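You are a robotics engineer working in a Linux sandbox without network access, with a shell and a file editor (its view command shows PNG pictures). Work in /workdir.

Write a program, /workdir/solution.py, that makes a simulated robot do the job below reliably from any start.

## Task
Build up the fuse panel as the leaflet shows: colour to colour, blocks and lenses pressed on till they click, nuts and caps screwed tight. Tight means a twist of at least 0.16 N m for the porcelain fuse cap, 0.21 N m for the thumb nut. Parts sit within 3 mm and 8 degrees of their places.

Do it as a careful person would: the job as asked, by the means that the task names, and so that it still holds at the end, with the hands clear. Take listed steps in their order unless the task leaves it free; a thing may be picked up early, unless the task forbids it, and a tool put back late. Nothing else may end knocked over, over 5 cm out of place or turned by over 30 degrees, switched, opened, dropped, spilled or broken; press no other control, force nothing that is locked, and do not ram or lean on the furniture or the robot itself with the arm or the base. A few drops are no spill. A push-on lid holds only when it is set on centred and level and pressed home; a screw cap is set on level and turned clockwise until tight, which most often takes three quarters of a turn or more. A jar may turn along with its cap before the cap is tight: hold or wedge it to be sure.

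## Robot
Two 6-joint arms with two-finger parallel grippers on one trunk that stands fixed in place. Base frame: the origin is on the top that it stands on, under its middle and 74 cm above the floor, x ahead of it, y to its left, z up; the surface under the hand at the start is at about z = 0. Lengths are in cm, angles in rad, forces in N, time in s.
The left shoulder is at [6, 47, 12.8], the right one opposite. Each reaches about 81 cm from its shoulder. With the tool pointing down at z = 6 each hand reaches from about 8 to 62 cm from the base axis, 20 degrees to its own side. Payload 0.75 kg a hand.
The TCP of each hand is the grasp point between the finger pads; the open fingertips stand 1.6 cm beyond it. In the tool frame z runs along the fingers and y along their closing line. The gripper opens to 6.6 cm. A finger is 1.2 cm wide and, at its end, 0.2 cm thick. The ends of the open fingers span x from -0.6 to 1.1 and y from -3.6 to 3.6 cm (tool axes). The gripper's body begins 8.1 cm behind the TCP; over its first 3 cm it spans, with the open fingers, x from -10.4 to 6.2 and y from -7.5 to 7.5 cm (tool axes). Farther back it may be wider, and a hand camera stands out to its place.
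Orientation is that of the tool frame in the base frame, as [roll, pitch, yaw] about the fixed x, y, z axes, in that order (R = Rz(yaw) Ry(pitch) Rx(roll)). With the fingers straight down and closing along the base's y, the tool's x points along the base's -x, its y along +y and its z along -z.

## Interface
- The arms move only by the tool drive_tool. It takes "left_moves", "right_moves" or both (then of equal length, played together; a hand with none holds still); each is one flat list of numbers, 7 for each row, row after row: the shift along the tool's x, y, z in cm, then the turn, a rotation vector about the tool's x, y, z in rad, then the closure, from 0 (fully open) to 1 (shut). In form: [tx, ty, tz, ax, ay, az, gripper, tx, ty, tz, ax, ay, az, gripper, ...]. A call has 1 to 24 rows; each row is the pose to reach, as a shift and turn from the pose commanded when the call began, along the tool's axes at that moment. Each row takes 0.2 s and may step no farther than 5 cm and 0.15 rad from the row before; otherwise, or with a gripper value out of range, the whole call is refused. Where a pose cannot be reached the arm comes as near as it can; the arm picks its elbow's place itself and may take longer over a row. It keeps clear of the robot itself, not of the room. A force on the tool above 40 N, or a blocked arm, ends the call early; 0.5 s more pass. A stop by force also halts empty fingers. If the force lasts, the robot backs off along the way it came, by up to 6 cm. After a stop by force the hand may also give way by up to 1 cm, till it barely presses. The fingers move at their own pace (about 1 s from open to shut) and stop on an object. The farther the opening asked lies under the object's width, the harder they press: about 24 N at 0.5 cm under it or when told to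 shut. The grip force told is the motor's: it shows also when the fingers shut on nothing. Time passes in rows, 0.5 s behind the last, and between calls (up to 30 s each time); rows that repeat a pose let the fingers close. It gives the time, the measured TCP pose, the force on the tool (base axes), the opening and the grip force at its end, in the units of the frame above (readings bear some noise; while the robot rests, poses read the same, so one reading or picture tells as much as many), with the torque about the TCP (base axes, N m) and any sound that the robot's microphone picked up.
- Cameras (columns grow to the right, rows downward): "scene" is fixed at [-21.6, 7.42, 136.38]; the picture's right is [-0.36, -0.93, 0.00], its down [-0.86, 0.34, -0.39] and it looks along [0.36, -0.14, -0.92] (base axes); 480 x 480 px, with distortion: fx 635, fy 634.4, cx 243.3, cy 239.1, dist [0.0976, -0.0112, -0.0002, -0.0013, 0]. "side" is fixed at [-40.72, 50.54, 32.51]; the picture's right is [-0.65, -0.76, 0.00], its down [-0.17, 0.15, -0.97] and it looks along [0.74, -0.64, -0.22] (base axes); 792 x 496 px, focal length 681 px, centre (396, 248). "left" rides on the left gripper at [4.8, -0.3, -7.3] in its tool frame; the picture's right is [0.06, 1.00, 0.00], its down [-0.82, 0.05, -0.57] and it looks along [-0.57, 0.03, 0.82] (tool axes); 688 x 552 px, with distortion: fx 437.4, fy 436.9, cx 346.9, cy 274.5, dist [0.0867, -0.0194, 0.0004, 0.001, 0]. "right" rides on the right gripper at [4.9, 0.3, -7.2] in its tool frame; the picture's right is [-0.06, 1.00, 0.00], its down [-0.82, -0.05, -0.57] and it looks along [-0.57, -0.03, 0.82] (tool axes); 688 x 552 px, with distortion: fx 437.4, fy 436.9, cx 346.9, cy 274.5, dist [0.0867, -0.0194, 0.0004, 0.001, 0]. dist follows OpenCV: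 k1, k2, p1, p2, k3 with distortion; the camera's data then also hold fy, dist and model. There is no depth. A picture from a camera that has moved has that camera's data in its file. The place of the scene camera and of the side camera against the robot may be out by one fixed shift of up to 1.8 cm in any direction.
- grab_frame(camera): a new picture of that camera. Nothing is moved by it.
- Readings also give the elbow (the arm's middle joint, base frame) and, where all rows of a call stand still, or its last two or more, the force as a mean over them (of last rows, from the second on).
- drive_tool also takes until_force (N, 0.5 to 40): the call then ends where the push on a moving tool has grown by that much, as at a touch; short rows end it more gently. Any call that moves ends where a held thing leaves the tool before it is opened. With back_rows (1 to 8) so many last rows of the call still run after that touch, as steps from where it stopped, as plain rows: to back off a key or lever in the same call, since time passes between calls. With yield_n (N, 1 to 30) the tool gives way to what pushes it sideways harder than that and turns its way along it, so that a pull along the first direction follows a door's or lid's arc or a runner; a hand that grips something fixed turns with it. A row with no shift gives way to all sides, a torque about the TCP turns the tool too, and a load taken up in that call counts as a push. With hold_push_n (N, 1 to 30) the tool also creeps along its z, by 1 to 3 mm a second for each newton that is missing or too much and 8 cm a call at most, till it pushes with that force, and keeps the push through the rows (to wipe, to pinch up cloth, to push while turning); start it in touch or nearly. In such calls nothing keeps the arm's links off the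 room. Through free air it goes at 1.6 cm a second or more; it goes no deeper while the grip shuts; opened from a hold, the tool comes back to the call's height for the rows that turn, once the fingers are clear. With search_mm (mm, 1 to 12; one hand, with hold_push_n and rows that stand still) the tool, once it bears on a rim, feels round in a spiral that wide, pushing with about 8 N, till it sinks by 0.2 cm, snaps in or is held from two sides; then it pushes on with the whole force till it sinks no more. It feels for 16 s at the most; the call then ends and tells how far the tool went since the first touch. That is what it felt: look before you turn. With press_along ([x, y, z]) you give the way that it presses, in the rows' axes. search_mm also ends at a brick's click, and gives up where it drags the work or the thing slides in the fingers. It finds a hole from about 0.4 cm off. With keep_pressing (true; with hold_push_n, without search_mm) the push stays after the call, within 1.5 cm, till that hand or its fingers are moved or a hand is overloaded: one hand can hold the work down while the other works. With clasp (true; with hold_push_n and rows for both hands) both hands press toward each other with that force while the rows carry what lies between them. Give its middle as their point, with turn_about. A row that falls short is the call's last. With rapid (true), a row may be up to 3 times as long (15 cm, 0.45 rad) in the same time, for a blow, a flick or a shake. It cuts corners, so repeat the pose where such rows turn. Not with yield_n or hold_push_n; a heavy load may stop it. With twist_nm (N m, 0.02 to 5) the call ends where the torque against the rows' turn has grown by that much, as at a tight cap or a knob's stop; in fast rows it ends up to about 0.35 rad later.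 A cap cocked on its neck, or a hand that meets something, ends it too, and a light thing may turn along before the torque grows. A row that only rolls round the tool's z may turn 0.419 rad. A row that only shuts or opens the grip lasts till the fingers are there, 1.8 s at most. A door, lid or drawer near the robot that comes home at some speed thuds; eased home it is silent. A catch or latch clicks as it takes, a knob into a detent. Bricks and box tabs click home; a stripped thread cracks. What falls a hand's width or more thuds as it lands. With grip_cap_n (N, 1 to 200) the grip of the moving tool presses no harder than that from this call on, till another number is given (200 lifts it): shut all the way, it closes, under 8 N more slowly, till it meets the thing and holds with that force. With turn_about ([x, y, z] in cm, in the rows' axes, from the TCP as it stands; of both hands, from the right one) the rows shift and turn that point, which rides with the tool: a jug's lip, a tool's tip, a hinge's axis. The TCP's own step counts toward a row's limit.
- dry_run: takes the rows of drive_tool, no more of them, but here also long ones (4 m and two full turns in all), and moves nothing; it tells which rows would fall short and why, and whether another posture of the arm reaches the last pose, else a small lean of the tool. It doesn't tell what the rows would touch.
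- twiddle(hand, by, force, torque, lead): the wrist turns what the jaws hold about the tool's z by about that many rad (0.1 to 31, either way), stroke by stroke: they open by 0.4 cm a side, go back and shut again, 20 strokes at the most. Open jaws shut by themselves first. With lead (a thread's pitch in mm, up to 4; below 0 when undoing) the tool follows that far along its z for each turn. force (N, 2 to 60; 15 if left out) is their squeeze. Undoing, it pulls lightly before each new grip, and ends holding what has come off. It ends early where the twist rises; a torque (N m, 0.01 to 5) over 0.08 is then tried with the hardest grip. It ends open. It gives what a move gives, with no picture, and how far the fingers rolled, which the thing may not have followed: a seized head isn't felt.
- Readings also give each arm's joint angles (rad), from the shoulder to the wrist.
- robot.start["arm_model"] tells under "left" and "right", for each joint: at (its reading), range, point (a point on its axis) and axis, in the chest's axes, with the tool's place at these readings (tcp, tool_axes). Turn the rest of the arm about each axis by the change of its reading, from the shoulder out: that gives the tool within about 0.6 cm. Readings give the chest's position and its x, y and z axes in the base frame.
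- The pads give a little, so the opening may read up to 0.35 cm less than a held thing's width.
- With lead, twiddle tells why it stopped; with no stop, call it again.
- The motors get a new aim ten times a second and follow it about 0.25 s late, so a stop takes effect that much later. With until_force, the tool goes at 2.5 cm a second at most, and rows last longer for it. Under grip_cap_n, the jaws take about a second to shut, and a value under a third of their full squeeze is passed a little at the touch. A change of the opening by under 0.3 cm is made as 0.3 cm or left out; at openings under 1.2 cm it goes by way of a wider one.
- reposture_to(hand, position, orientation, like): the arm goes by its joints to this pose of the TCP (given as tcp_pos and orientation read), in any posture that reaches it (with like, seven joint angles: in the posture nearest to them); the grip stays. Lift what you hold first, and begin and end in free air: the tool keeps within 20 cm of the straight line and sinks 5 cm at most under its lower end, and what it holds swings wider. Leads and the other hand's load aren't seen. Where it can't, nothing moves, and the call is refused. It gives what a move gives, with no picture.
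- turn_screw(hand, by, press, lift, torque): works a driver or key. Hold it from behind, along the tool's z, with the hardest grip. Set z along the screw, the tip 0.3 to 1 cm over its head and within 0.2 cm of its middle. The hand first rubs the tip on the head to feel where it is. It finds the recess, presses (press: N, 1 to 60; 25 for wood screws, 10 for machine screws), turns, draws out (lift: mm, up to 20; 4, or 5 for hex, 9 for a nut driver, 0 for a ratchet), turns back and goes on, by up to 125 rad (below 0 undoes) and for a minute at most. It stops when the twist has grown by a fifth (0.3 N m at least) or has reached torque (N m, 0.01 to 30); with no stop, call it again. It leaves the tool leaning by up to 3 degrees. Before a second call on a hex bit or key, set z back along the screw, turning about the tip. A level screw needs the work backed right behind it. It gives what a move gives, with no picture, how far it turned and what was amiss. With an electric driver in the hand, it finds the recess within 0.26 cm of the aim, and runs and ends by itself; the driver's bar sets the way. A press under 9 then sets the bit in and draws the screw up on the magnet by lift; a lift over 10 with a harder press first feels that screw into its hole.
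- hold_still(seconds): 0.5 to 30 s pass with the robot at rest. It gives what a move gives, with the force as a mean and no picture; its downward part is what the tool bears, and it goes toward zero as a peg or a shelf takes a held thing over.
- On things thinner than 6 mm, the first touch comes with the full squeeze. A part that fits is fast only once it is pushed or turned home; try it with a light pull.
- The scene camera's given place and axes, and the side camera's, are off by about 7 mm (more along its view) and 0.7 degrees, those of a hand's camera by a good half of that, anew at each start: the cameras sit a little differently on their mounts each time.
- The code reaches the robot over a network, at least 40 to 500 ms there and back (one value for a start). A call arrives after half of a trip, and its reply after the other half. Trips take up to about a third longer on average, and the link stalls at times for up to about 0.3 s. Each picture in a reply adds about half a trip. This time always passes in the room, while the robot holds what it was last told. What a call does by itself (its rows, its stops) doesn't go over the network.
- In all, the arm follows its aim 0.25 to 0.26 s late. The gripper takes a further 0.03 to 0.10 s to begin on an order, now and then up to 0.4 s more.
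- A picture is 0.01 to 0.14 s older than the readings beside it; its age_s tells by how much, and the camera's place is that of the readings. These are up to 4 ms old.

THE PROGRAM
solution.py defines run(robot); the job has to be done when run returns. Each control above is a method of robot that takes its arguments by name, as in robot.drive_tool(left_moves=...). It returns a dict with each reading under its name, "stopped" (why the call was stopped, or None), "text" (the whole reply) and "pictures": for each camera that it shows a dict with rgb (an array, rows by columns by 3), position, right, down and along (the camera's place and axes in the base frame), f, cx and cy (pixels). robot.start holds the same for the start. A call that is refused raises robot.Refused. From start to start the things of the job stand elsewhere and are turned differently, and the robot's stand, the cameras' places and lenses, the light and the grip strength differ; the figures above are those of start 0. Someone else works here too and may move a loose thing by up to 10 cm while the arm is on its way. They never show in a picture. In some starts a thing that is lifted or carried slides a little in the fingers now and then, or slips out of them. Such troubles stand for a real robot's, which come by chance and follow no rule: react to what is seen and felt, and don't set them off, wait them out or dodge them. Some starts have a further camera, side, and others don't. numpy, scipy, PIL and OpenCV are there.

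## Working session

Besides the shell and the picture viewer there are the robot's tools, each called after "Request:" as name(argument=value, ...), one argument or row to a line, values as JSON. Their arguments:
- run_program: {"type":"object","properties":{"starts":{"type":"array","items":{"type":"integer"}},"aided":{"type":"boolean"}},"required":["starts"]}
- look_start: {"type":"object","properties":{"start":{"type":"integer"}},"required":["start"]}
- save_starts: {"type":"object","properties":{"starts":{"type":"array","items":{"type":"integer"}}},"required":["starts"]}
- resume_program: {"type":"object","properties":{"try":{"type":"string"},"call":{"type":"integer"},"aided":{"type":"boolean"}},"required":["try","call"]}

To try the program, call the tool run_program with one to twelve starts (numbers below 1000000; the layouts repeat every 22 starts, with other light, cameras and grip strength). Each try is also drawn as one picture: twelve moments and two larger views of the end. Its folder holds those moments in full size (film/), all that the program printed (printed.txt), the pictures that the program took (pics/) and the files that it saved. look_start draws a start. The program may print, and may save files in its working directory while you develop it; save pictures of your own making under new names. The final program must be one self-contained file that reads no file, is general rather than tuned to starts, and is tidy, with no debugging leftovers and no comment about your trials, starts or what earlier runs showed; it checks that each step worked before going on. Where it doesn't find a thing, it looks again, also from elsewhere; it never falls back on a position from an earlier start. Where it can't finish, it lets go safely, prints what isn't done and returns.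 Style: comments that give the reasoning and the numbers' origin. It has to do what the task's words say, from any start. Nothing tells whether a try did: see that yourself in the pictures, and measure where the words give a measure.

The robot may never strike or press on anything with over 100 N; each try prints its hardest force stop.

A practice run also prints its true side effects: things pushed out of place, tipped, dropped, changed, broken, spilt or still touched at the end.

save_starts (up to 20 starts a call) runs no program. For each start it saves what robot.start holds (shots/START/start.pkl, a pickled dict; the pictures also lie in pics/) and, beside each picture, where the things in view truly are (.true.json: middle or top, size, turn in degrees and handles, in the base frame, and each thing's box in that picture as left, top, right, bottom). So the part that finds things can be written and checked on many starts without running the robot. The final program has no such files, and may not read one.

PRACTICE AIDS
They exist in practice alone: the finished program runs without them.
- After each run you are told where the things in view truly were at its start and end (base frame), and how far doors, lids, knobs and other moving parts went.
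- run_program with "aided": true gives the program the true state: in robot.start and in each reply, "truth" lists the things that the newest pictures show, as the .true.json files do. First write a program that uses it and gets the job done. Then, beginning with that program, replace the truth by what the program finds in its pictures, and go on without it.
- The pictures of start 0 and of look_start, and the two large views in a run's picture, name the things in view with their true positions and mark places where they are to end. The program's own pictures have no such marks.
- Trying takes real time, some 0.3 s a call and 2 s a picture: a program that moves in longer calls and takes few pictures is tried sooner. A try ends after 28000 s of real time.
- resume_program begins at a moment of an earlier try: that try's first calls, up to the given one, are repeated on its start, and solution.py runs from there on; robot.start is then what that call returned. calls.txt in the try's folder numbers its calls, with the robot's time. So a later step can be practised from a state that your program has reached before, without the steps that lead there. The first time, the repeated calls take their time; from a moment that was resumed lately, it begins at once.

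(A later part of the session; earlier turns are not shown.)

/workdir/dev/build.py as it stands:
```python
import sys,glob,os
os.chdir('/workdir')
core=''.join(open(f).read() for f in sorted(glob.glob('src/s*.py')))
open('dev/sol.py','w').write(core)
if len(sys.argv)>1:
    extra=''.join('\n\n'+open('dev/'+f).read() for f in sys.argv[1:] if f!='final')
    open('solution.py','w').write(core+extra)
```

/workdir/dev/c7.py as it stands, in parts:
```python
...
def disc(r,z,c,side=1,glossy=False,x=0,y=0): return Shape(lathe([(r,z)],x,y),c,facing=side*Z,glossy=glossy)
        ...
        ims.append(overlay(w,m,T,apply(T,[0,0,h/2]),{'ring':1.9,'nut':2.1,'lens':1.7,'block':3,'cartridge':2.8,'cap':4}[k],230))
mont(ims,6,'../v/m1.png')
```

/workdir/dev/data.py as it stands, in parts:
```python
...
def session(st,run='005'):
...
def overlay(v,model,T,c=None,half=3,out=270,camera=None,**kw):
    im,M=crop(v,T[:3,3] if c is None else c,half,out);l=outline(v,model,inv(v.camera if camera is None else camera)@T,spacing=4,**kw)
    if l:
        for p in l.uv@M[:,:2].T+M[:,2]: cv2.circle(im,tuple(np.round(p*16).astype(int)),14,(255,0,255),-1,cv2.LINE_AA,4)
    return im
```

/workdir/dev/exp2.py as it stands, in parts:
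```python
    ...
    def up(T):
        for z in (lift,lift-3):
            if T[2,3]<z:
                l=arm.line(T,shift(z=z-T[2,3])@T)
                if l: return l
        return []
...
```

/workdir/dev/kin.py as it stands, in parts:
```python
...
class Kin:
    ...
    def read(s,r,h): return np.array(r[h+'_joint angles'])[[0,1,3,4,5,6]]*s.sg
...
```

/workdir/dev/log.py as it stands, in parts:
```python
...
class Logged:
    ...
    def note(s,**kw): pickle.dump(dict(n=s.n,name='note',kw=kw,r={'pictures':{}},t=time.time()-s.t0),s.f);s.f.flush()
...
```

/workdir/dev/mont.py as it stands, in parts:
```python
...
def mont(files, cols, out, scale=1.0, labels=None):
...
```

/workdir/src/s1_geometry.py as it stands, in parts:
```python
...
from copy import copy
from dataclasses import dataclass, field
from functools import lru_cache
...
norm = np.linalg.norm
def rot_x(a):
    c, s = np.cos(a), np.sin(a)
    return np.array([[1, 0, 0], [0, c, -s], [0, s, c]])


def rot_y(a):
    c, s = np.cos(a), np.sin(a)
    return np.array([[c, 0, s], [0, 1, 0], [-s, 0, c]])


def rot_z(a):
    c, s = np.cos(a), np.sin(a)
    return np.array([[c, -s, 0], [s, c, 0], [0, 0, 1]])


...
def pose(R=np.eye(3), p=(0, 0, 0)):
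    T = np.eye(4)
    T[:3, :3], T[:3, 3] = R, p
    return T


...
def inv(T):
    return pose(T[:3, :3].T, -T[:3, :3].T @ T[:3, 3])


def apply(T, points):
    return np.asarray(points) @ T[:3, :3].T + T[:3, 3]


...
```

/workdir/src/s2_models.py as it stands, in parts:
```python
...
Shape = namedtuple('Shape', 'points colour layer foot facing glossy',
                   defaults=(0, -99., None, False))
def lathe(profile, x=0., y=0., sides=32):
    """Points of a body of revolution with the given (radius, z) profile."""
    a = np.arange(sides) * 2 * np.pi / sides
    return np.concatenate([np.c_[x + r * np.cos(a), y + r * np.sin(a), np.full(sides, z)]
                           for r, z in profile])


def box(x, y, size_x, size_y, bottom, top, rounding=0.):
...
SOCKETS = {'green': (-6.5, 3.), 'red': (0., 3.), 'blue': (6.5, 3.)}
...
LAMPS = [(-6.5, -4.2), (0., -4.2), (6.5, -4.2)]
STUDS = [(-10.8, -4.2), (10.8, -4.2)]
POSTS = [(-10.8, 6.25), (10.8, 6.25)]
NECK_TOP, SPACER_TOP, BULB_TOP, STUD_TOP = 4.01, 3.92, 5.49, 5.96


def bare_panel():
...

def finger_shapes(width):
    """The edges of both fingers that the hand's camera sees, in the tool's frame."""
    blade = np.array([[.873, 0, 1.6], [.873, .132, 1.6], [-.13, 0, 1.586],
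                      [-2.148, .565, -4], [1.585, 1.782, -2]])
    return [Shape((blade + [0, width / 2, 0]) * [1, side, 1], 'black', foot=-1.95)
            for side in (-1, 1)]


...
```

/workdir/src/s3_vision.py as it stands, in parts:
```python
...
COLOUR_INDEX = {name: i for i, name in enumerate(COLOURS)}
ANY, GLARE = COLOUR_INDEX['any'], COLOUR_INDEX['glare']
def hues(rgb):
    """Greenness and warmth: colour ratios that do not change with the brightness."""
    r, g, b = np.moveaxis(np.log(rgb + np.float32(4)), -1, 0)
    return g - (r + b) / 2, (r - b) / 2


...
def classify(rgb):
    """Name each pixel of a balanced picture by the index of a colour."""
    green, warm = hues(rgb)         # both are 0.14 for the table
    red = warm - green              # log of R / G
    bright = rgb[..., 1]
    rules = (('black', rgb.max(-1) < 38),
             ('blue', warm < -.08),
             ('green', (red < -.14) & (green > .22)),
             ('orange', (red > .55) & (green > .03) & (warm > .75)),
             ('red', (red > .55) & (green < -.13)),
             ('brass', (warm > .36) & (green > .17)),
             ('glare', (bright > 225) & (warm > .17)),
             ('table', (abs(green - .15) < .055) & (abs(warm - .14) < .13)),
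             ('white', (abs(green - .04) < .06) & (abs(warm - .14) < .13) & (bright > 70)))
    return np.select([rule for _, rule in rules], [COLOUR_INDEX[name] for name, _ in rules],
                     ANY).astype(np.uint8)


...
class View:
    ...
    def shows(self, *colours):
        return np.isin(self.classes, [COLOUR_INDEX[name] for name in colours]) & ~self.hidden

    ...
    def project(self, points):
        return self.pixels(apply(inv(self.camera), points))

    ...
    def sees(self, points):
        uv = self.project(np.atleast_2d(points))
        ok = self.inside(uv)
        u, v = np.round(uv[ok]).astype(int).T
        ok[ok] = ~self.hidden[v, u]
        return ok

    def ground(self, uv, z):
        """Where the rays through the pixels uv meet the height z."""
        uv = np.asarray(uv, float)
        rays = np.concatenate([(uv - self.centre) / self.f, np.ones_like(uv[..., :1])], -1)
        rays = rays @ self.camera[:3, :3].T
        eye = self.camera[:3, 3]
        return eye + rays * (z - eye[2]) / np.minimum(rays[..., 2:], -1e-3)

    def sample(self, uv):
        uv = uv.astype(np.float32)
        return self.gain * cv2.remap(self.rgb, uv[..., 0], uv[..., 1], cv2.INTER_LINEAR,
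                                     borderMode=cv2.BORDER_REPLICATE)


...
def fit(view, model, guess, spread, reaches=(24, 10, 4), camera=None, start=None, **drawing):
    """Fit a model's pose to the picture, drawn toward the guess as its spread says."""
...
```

View /workdir/v/m1.png

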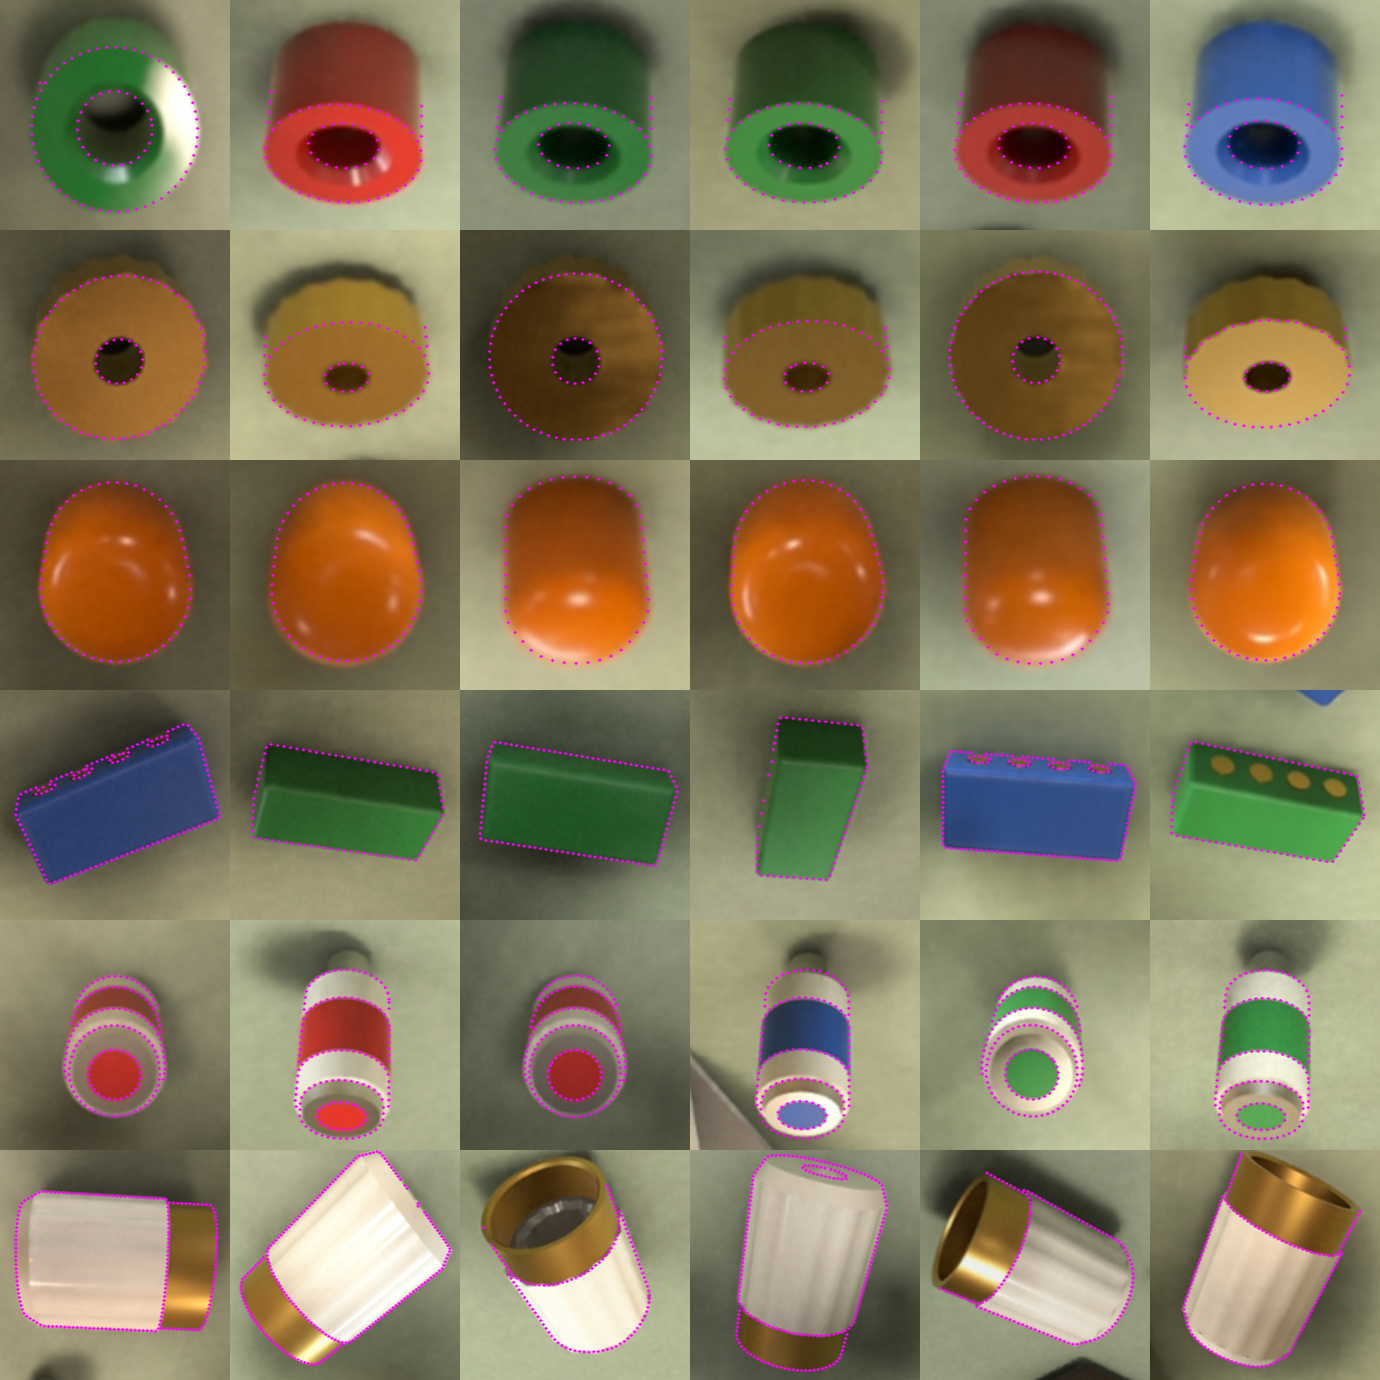

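```bash
cd /workdir/src; python3 - <<'E'
s=open('s2_models.py').read()
a=s.index('def finger_shapes')
s=s[:a]+'''def disc(radius, z, colour, x=0., y=0., layer=0, side=1, glossy=False):
    return Shape(lathe([(radius, z)], x, y), colour, layer, facing=side * Z, glossy=glossy)


@lru_cache(maxsize=None)
def part_model(kind, colour):
    """A part's shapes, upright as it is built in, with z = 0 at its underside."""
    if kind == 'ring':
        return [Shape(lathe([(1.25, 0), (1.25, 1.78)]), 'dark ' + colour, foot=.5),
                disc(1.25, 1.78, colour, glossy=True), disc(.57, 1.58, 'black', layer=1),
                disc(.57, 0, 'black', layer=1, side=-1)]
    if kind == 'nut':
        return [Shape(lathe([(1.46, 0), (1.46, 1.5)]), 'dark brass', foot=.5),
                disc(1.46, 1.5, 'brass', glossy=True), disc(.4, 1.5, 'black')]
    if kind == 'lens':
        return [Shape(lathe([(1.03, 0), (1.03, 1.64), (.83, 1.95), (.3, 2.08)]), 'orange'),
                disc(.72, 0, 'any', side=-1)]
    if kind == 'block':
        return [Shape(box(0, 0, 1.47, 4.55, 0, 2.04, .1), colour)] + [
            disc(.26, 2.08, 'brass', y=y, layer=1) for y in (-1.45, -.48, .48, 1.45)]
    if kind == 'cartridge':
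        body = [(.5, 0, 1.25, 'any'), (1.05, 1.25, 2.2, 'white'), (1.05, 2.2, 3.75, colour),
                (1.05, 3.75, 4.5, 'white'), (.9, 4.5, 4.8, 'steel')]
        return [Shape(lathe([(r, low), (r, high)]), paint, glossy=paint == 'steel')
                for r, low, high, paint in body] + [disc(.54, 4.8, colour)]
    if kind == 'cap':
        return [Shape(lathe([(1.97, 0), (1.97, 1.42)]), 'brass'), disc(1.75, 0, 'any', side=-1),
                Shape(lathe([(2.07, 1.42), (2.07, 5.3), (1.77, 5.8)]), 'white'),
                disc(.66, 5.8, 'dark grey')]
    # The cover, in the frame of the panel that it fits.
    shapes = [Shape(box(0, 0, 26, 13.6, PLATE, PLATE), 'grey'),
              Shape(box(0, RIB_Y, 17.5, .8, PLATE, RIB_TOP), 'any', 2)]
    for name, (x, y) in SOCKETS.items():
        shapes += [Shape(lathe([(2.79, PLATE)], x, y + .03, 64), name, 1),
                   Shape(lathe([(2.4, PLATE)], x, y + .03, 64), 'any', 1)]
    return shapes + [disc(radius, PLATE, 'table', x, y, 1)
                     for places, radius in ((LAMPS, .83), (STUDS, .47)) for x, y in places]


def placed(model, T, layer):
    """A model's shapes moved into another model's frame, from the given layer up."""
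    return [s._replace(points=apply(T, s.points), layer=layer, foot=s.foot + T[2, 3],
                       facing=None if s.facing is None else T[:3, :3] @ s.facing) for s in model]


'''+s[a:]
s=s.replace("NECK_TOP, SPACER_TOP, BULB_TOP, STUD_TOP = 4.01, 3.92, 5.49, 5.96\n","NECK_TOP, SPACER_TOP, BULB_TOP, STUD_TOP = 4.01, 3.92, 5.49, 5.96\nPLATE, RIB_Y, RIB_TOP = .3, -1., 1.7        # the cover's thickness, and the rib that it is held by\n")
s=s.replace("""        return [Shape(lathe([(r, low), (r, high)]), paint, glossy=paint == 'steel')
                for r, low, high, paint in body]""","""        return [Shape(lathe([(r, low), (r, high)]), coat, glossy=coat == 'steel')
                for r, low, high, coat in body]""")
open('s2_models.py','w').write(s)
s=open('s3_vision.py').read()
s=s.replace("(abs(green - .04) < .06) & (abs(warm - .14) < .13) & (bright > 70)","(abs(green - .04) < .06) & (abs(warm - .11) < .17) & (bright > 70)")
s+='''

PLAIN = ('white', 'brass', 'red', 'green', 'blue', 'orange')


def agreement(view, model, T):
    """How well the model's coloured areas match the picture (0 to 1), and the share in sight."""
    labels = paint(view, model, inv(view.camera) @ T)[0]
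    names = [s.colour.removeprefix('dark ') for s in model]
    wanted = np.array([COLOUR_INDEX[n] if n in PLAIN else ANY for n in names] + [ANY])
    # Walls mirror the table at a glancing view, so they count for less.
    weight = np.array([(.3 if s.colour != n else 1.) * (n in PLAIN) for s, n in zip(model, names)]
                      + [0.], np.float32)[labels]
    body, seen = labels >= 0, ~view.hidden
    if not (body & seen).any():
        return 0., 0.
    classes = view.classes
    hits = np.where(classes == wanted[labels], 1., .6 * (classes == GLARE))
    distance = cv2.distanceTransform((~body).astype(np.uint8), cv2.DIST_L2, 3)
    near = (distance > 1.5) & (distance < .7 * view.f / norm(T[:3, 3] - view.camera[:3, 3]))
    spill = np.isin(classes[near & seen], wanted[wanted != ANY]).sum()
    points = np.concatenate([s.points for s in model])[::5]
    return ((hits * weight)[seen].sum() / (weight[seen].sum() + spill + 1),
            view.sees(apply(T, points)).mean())
'''
open('s3_vision.py','w').write(s)
E
cat > s5_parts.py <<'E'


# ------------------------------------------------------------------- parts

# width: between the fingers when it is built in. waist: height of the middle
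# of its coloured area, where it is also held when it is only moved.
Kind = namedtuple('Kind', 'width height waist')
KINDS = {'block': Kind(1.5, 2.1, 1.05), 'ring': Kind(2.5, 1.8, 1.),
         'cartridge': Kind(2.1, 4.8, 3.2), 'nut': Kind(3., 1.5, .85),
         'lens': Kind(2.1, 2.1, 1.), 'cap': Kind(4.2, 5.8, 3.6)}
# Which parts a patch of each colour may belong to.
SEEDS = {'red': ('ring', 'cartridge'), 'green': ('ring', 'cartridge', 'block'),
         'blue': ('ring', 'cartridge', 'block'), 'orange': ('lens',), 'brass': ('nut',),
         'white': ('cap',)}
ON_TABLE = (1., 1., .03, .004, .004, .3)        # spread of a pose that rests on the table


@dataclass(eq=False)
class Part:
    kind: str
    colour: str
    pose: np.ndarray
    score: float = 0.
    screws: float = 0.      # a block's: evidence that its screws are where its pose says

    def __str__(self):
        return f'{self.colour} {self.kind}'

    @property
    def model(self):
        return part_model(self.kind, self.colour)

    @property
    def points(self):
        return apply(self.pose, np.concatenate([shape.points for shape in self.model]))

    @property
    def waist(self):
        return apply(self.pose, [0, 0, KINDS[self.kind].waist])

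    @property
    def upright(self):
        return self.pose[2, 2] > .9

    def resting(self, R, x, y, floor=0.):
        """This part turned to R and lying on the floor, with its waist above (x, y)."""
        part = replace(self, pose=pose(R))
        part.pose[:3, 3] = [x, y, floor] - np.r_[part.waist[:2], part.points[:, 2].min()]
        return part


def rests(kind):
    """The ways that a part can lie on a table, as lists of rotations 30 degrees apart."""
    def headings(R, count):
        return [rot_z(k * np.pi / 6) @ R for k in range(count)]

    if kind == 'block':     # lying upside down or on end, it is taken for one on its side at first
        return [headings(np.eye(3), 6), headings(rot_y(np.pi / 2), 12),
                headings(rot_x(np.pi / 2), 12)]
    ways = [[np.eye(3)], headings(rot_y(np.pi / 2), 12)]
    return ways + [[rot_x(np.pi)]] if kind in ('cartridge', 'cap', 'lens') else ways


def screw_evidence(view, block):
    """Above 0 if the view shows that the block's screws are where its pose says, else below."""
    evidence = 0.
    for side in (1, -1):
        spots = apply(block.pose, [[0, y, 1.02 + side * 1.05] for y in (-1.45, -.48, .48, 1.45)])
        sight = view.camera[:3, 3] - spots.mean(0)
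        facing = side * block.pose[:3, 2] @ sight / norm(sight)
        uv = view.project(spots[view.sees(spots)])
        if facing < .2 or len(uv) < 2:
            continue
        around = np.mgrid[-2:3, -2:3].reshape(2, -1).T * 20 / norm(sight)
        green, warm = hues(view.sample(uv[:, None] + around))
        brass = ((warm - green > .05) & (warm > .2)).any(1).mean()
        evidence += side * (2 * brass - 1) * min(facing * 60 / norm(sight), 2)
    return evidence


def measure(view, part, reaches=(10, 4)):
    """The part with its pose on the table refined and scored in this view."""
    window = view.window(part.waist, KINDS[part.kind].height / 2 + 2.6)
    found = fit(window, part.model, part.pose, ON_TABLE, reaches, spacing=4)
    match, in_sight = agreement(window, part.model, found.pose)
    score = np.sqrt(match * min(found.quality / .7, 1)) * min(in_sight + .3, 1)
    return replace(part, pose=found.pose, score=score)


def identify(view, colour, patch, floor=0.):
    """The part and pose that best explain a patch of colour (given as its pixels)."""
    middle = patch.mean(0)
    view = view.window(view.ground(middle, floor + 1.5), 6)
    middle = view.project(view.ground(middle, floor + 1.5))
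    options = []
    for kind in SEEDS[colour]:
        for way in rests(kind):
            tries = []
            for R in way:
                part = Part(kind, colour, np.eye(4)).resting(R, 0, 0, floor)
                part = part.resting(R, *view.ground(middle, part.waist[2])[:2], floor)
                tries.append((agreement(view, part.model, part.pose)[0], part))
            options.append(max(tries, key=lambda entry: entry[0]))
    options.sort(key=lambda entry: -entry[0])
    measured = [measure(view, part, (16, 8, 4)) for match, part in options[:3]
                if match > max(.25, .7 * options[0][0])]
    return max(measured, key=lambda part: part.score, default=None)
E
sed -i 's/from dataclasses import dataclass, field/from dataclasses import dataclass, replace/' s1_geometry.py
python3 - <<'E'
s=open('/workdir/src/s5_parts.py').read()
s=s.replace('''    middle = patch.mean(0)
    view = view.window(view.ground(middle, floor + 1.5), 6)
    middle = view.project(view.ground(middle, floor + 1.5))
''','''    place = view.ground(middle, floor + 1.5)
    view = view.window(place, 6)
    middle = view.project(place)
''').replace('def identify(view, colour, patch, floor=0.):','def identify(view, colour, middle, floor=0.):').replace('explain a patch of colour (given as its pixels).','explain the patch of colour round the pixel middle.')
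s+='''

def patches(view, colour, smallest=.4, largest=40.):
    """The patches of a colour whose area (cm2) is in range: their middles and their masks."""
    mask = view.shows(*((colour, 'glare') if colour == 'brass' else (colour,))).astype(np.uint8)
    mask = cv2.morphologyEx(mask, cv2.MORPH_OPEN, np.ones((3, 3), np.uint8))
    count, labels, stats, middles = cv2.connectedComponentsWithStats(mask)
    found = []
    for i in 1 + np.argsort(-stats[1:, cv2.CC_STAT_AREA]):
        scale = norm(view.ground(middles[i], 1.5) - view.camera[:3, 3]) / view.f
        if smallest < stats[i, cv2.CC_STAT_AREA] * scale ** 2 < largest and scale * view.f < 62:
            found.append(middles[i])
    return found


def on_open_table(view, middle):
    """Whether the table shows round this pixel, as it does not round a printed or fixed thing."""
    circle = lathe([(2.6, 0), (3.4, 0)], *view.ground(middle, 1.)[:2], sides=16)
    u, v = np.round(view.project(circle[view.sees(circle)])).astype(int).T
    return len(u) > 8 and (view.classes[v, u] == COLOUR_INDEX['table']).mean() > .3
'''
s=s.replace("their middles and their masks.","their middle pixels, largest first.")
open('/workdir/src/s5_parts.py','w').write(s)
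E
cd ../dev; python3 build.py; cat > c8.py <<'E'
from data import *
import sys
ims=[];lab=[]
for st in map(int,sys.argv[1:]):
    A,V,P,T=session(st);t0=time.time();D=[]
    for v in V:
        if v.note.get('kind')!='survey': continue
        here=[]
        for c in SEEDS:
            for m in patches(v,c,3 if c=='white' else .4):
                if not on_open_table(v,m): continue
                if any(cv2.pointPolygonTest(cv2.convexHull(v.project(p.points).astype(np.float32)),tuple(m),False)>0 for p in here if p.score>.7): continue
                p=identify(v,c,m)
                if p and p.score>.4: here.append(p);p.view=v
        D+=here
    print('start',st,'t %.1f'%(time.time()-t0),len(D))
    used=set()
    for t in T:
        if t['size'][0]>10: continue
        c=np.array(t['centre']);ds=[p for p in D if norm(apply(p.pose,[0,0,KINDS[p.kind].height/2])[:2]-c[:2])<2.2];used|=set(map(id,ds))
        ok=lambda p:p.kind==t['name'].split()[-1] and p.upright==(t['tilt']<45)
        print('  %-22s'%t['name'],c[:2],' '.join(('%.2f'%p.score if ok(p) else '[%s %s %.2f]'%(p.kind,'up' if p.upright else 'ly',p.score)) for p in ds))
        for p in ds:
            if not ok(p) and p.score>.55: ims.append(overlay(p.view,p.model,p.pose,p.waist,4,200));lab.append('%s %.2f'%(p.kind,p.score))
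    for p in D:
        if id(p) not in used and p.score>.55 and not(p.kind=='cap' and p.score>.8): print('  extra',p,p.waist.round(1),'%.2f'%p.score);ims.append(overlay(p.view,p.model,p.pose,p.waist,4,200));lab.append('%s %.2f'%(p.kind,p.score))
if ims: mont(ims[:48],8,'../v/m1.png',labels=lab[:48])
E
python3 c8.py 0 9 11
```

```text
start 0 t 6.9 92
  green gauge ring       [12.7 20.1] 0.76 0.91 0.96 0.98 0.97
  green fuse cartridge   [50.2 10.4] [cartridge ly 0.86] [cartridge ly 0.88] [ring ly 0.46] [cartridge ly 0.80]
  red gauge ring         [32.1  8.2] 0.58 [ring ly 0.88] 0.92 0.61 0.90 0.87 0.75
  red fuse cartridge     [25.9 13.7] [cartridge ly 0.74] [cartridge ly 0.86] [cartridge ly 0.92]
  blue gauge ring        [16.9 -9.1] 0.86 0.94 0.93 0.94 0.85
  blue fuse cartridge    [33.5 14.5] [cartridge ly 0.90] [cartridge ly 0.92] [cartridge ly 0.93] [cartridge ly 0.94]
  blue terminal block    [ 35.5 -41.7] 0.98 0.96 0.98 0.94
  green terminal block   [ 15.8 -26.2] 0.99 1.00 0.97 [ring ly 0.70] 0.94 0.95
  thumb nut              [ 41.6 -51.7] 0.96 0.96 0.96
  thumb nut              [ 16.9 -34.9] 0.96 0.73 0.63 [nut ly 0.54]
  lamp lens              [ 16.2 -15.9] 0.86 0.87 0.81 0.86 0.83 0.74
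  lamp lens              [ 34.5 -34.4] 0.89 0.87 0.63 [lens ly 0.88]
  lamp lens              [ 56.2 -42.9] 0.85 0.86
  porcelain fuse cap     [30.8 20.7] 0.76 0.64 0.98 0.95
  extra green cartridge [51.2 12.5  1.6] 0.86
  extra brass nut [9.3 6.1 1.5] 0.72
  extra white cap [6.7 7.6 2.1] 0.64
  extra brass nut [9.6 7.5 1.5] 0.67
  extra brass nut [58.3 17.7  0.9] 0.59
  extra brass nut [31.9 23.   1.5] 0.70
  extra brass nut [9.4 7.1 1.5] 0.61
  extra brass nut [10.2  8.5  1.5] 0.66
  extra brass nut [9.3 6.2 1.5] 0.69
  extra brass nut [10.   7.6  1.5] 0.59
start 9 t 8.5 104
  green gauge ring       [54.8  2.3] 0.89 0.84 [ring ly 0.75] [ring ly 0.71]
  green fuse cartridge   [  9.4 -11.5] [cartridge ly 0.66] [ring ly 0.45] [ring ly 0.48] [cartridge ly 0.67]
  red gauge ring         [36.9 -0.3] [ring ly 0.72] 0.82 0.77 0.91 0.91 0.87 0.80 [ring ly 0.47] 0.76
  red fuse cartridge     [19.7  6.9] [cartridge ly 0.74] [cartridge ly 0.41] [cartridge ly 0.73]
  blue gauge ring        [36.2 -6.5] [ring ly 0.84] 0.93 0.93 0.84 0.90 0.90 0.85 0.93 0.83
  blue fuse cartridge    [25.5  2.2] [cartridge ly 0.73] [cartridge ly 0.78] [cartridge ly 0.85] [cartridge ly 0.79] [cartridge ly 0.87] [cartridge ly 0.80] [cartridge ly 0.95] [cartridge ly 0.76]
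  blue terminal block    [ 45.4 -54.8] 0.97 0.83 0.57
  green terminal block   [ 20.7 -38.8] 0.97 0.96 0.99 0.96
  thumb nut              [ 40.  -44.1] 0.96 0.96
  thumb nut              [ 31.6 -49.3] 0.66
  lamp lens              [ 47.  -44.1] 0.81
  lamp lens              [ 18.1 -53.7] 0.74
  lamp lens              [ 23.7 -48.3] 0.80 [lens ly 0.71]
  porcelain fuse cap     [12.6 -1.6] [nut ly 0.48] [cap up 0.45] [nut ly 0.56] 0.82 [nut ly 0.62] 0.90 [nut ly 0.65] 0.95 0.62 0.94 0.81
  extra brass nut [28.9 -3.6  1.5] 0.66
  extra white cap [26.  -5.7  2.1] 0.76
  extra brass nut [29.  -6.   1.5] 0.66
  extra brass nut [28.3 -3.6  1.5] 0.56
  extra white cap [26.1 -5.2  2.1] 0.62
  extra white cap [26.5 -5.   2.1] 0.61
  extra brass nut [26.8 12.6  1.5] 0.61
  extra white cap [25.8 -5.8  2.1] 0.80
  extra brass nut [29.1 -4.9  1.5] 0.73
  extra white cap [26.1 -6.1  2.1] 0.55
  extra blue ring [38.5 30.2  1. ] 0.60
  extra brass nut [29.1 -5.2  1.5] 0.72
  extra brass nut [26.8 12.4  1.5] 0.77
  extra white cap [25.9 -5.7  2.1] 0.69
  extra brass nut [27.9 -6.6  0.9] 0.64
  extra green ring [32.7 22.2  1. ] 0.72
  extra brass nut [32.4 37.4  0.9] 0.58
  extra brass nut [25.9 11.9  1.5] 0.64
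  extra brass nut [25.6 13.6  1.5] 0.61
  extra green ring [31.8 21.9  1. ] 0.60
  extra white cap [28.7 12.9  2.1] 0.79
  extra brass nut [28.1 -3.8  1.5] 0.67
  extra brass nut [14.9 -2.5  1.5] 0.69
  extra brass nut [28.7 -5.5  1.5] 0.57
  extra brass nut [13.4 -3.8  1.5] 0.61
  extra white cap [ 39.2 -14.3   2.1] 0.60
start 11 t 7.0 87
  green gauge ring       [34.  10.1] 0.91 0.98 0.89 0.99 0.98 0.86
  green fuse cartridge   [28.5 15.2] [cartridge ly 0.72] [ring ly 0.47] [cartridge ly 0.91] [ring up 0.45]
  red gauge ring         [59.3 11.4] 0.62 [ring ly 0.69] [ring ly 0.75]
  red fuse cartridge     [31.5 20.8] [cartridge ly 0.89] 0.84 [cartridge ly 0.94]
  blue gauge ring        [51.1 14.3] 0.89 0.87 0.88 0.90 [ring ly 0.76] 0.83
  blue fuse cartridge    [43.1 23.7] 0.87 0.92 0.92 0.83
  blue terminal block    [ 47.8 -45.9] 0.95
  green terminal block   [ 41.3 -45.7] 0.98 [ring ly 0.68] 0.99
  thumb nut              [ 28.6 -33.8] 0.97 0.96 0.96
  thumb nut              [ 36.4 -36.8] 0.96 0.97 0.95
  lamp lens              [ 11.5 -13.9] [lens ly 0.78] 0.82 [lens ly 0.67] [nut ly 0.41] 0.77 [lens ly 0.76]
  lamp lens              [ 41.2 -36.6] [lens ly 0.71] 0.53 [nut ly 0.44]
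  lamp lens              [ 30.4 -40.1] 0.52 0.84 [lens ly 0.68] 0.79
  porcelain fuse cap     [ 4.7 14.5] 0.44 0.91 0.96 0.95 0.73
  extra brass nut [14.7 -3.2  1.5] 0.57
  extra brass nut [15.5 -1.6  0.9] 0.60
  extra white cap [15.1 22.   2.1] 0.71
  extra brass nut [13.9 -3.7  1.5] 0.63
  extra brass nut [ 2.  14.2  1.5] 0.64
  extra brass nut [32.5 48.1  0.8] 0.56
  extra brass nut [15.1 -2.9  1.5] 0.68
  extra brass nut [13.6 -4.2  1.5] 0.58
  extra brass nut [14.7 24.2  1.5] 0.77
  extra brass nut [ 1.9 14.7  1.5] 0.74
  extra brass nut [13.9 24.7  1.5] 0.61
  extra brass nut [15.3 24.3  1.5] 0.62
```

View /workdir/v/m1.png

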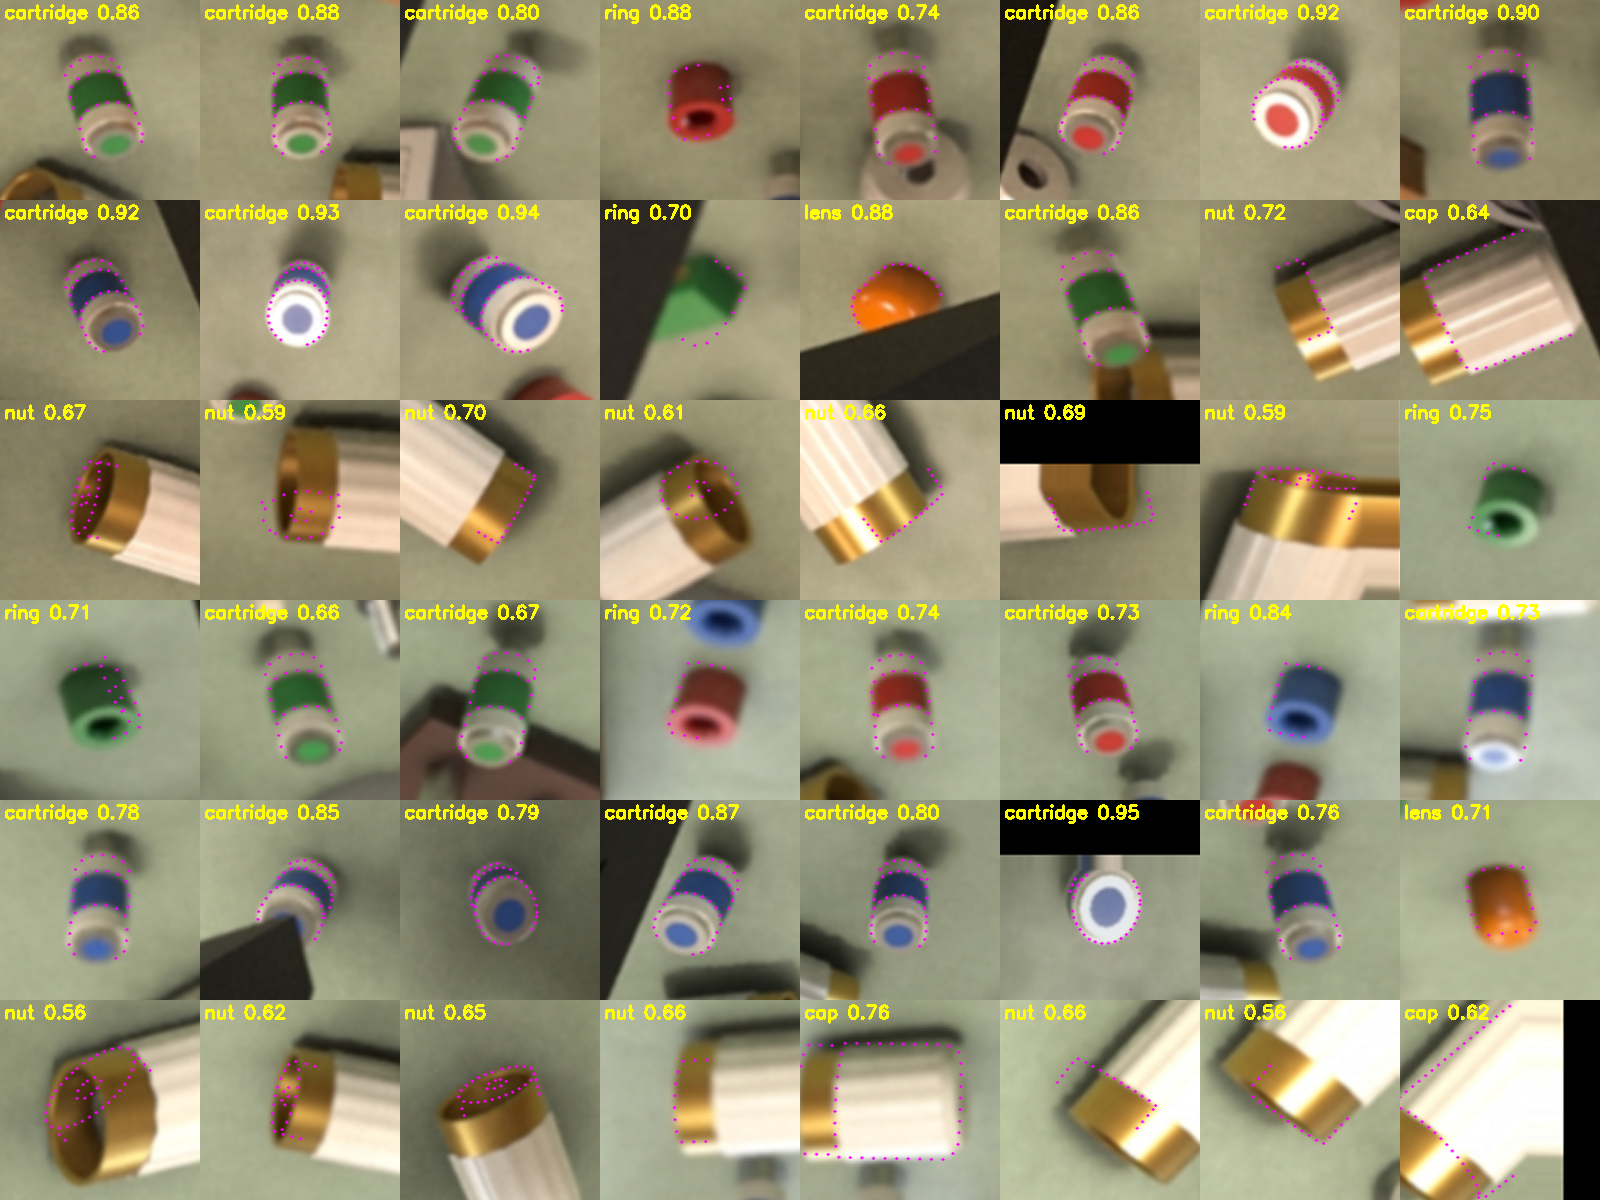

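```bash
cd /workdir; ls; ls dev src runs; wc -l src/*.py dev/*.py
```

```text
dev
pics
runs
shots
solution.py
src
start0
v
dev:
a1.py
a2.py
a3.py
a4.py
a5.py
a6.py
a7.py
b1.py
b2.py
ba.py
ba2.py
build.py
c1.py
c2.py
c3.py
c4.py
c5.py
c6.py
c7.py
c8.py
data.py
exp1.py
exp2.py
fing.pkl
g.pkl
g2.pkl
geo.py
kin.py
log.py
mont.py
obs.pkl
parts.pkl
sol.py
vis0.py

runs:
003_start0
004_start0
004_start1
004_start2
004_start3
005_start0
005_start1
005_start11
005_start12
005_start16
005_start3
005_start6
005_start9

src:
s1_geometry.py
s2_models.py
s3_vision.py
s4_arm.py
s5_parts.py
   162 src/s1_geometry.py
   126 src/s2_models.py
   330 src/s3_vision.py
   195 src/s4_arm.py
   127 src/s5_parts.py
    24 dev/a1.py
     5 dev/a2.py
    20 dev/a3.py
    33 dev/a4.py
    13 dev/a5.py
    26 dev/a6.py
    60 dev/a7.py
    20 dev/b1.py
    15 dev/b2.py
    56 dev/ba.py
    17 dev/ba2.py
     7 dev/build.py
    31 dev/c1.py
    20 dev/c2.py
    15 dev/c3.py
    10 dev/c4.py
    11 dev/c5.py
    24 dev/c6.py
    46 dev/c7.py
    27 dev/c8.py
    25 dev/data.py
    51 dev/exp1.py
    87 dev/exp2.py
    28 dev/geo.py
    39 dev/kin.py
    26 dev/log.py
    12 dev/mont.py
   940 dev/sol.py
   109 dev/vis0.py
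  2737 total
```

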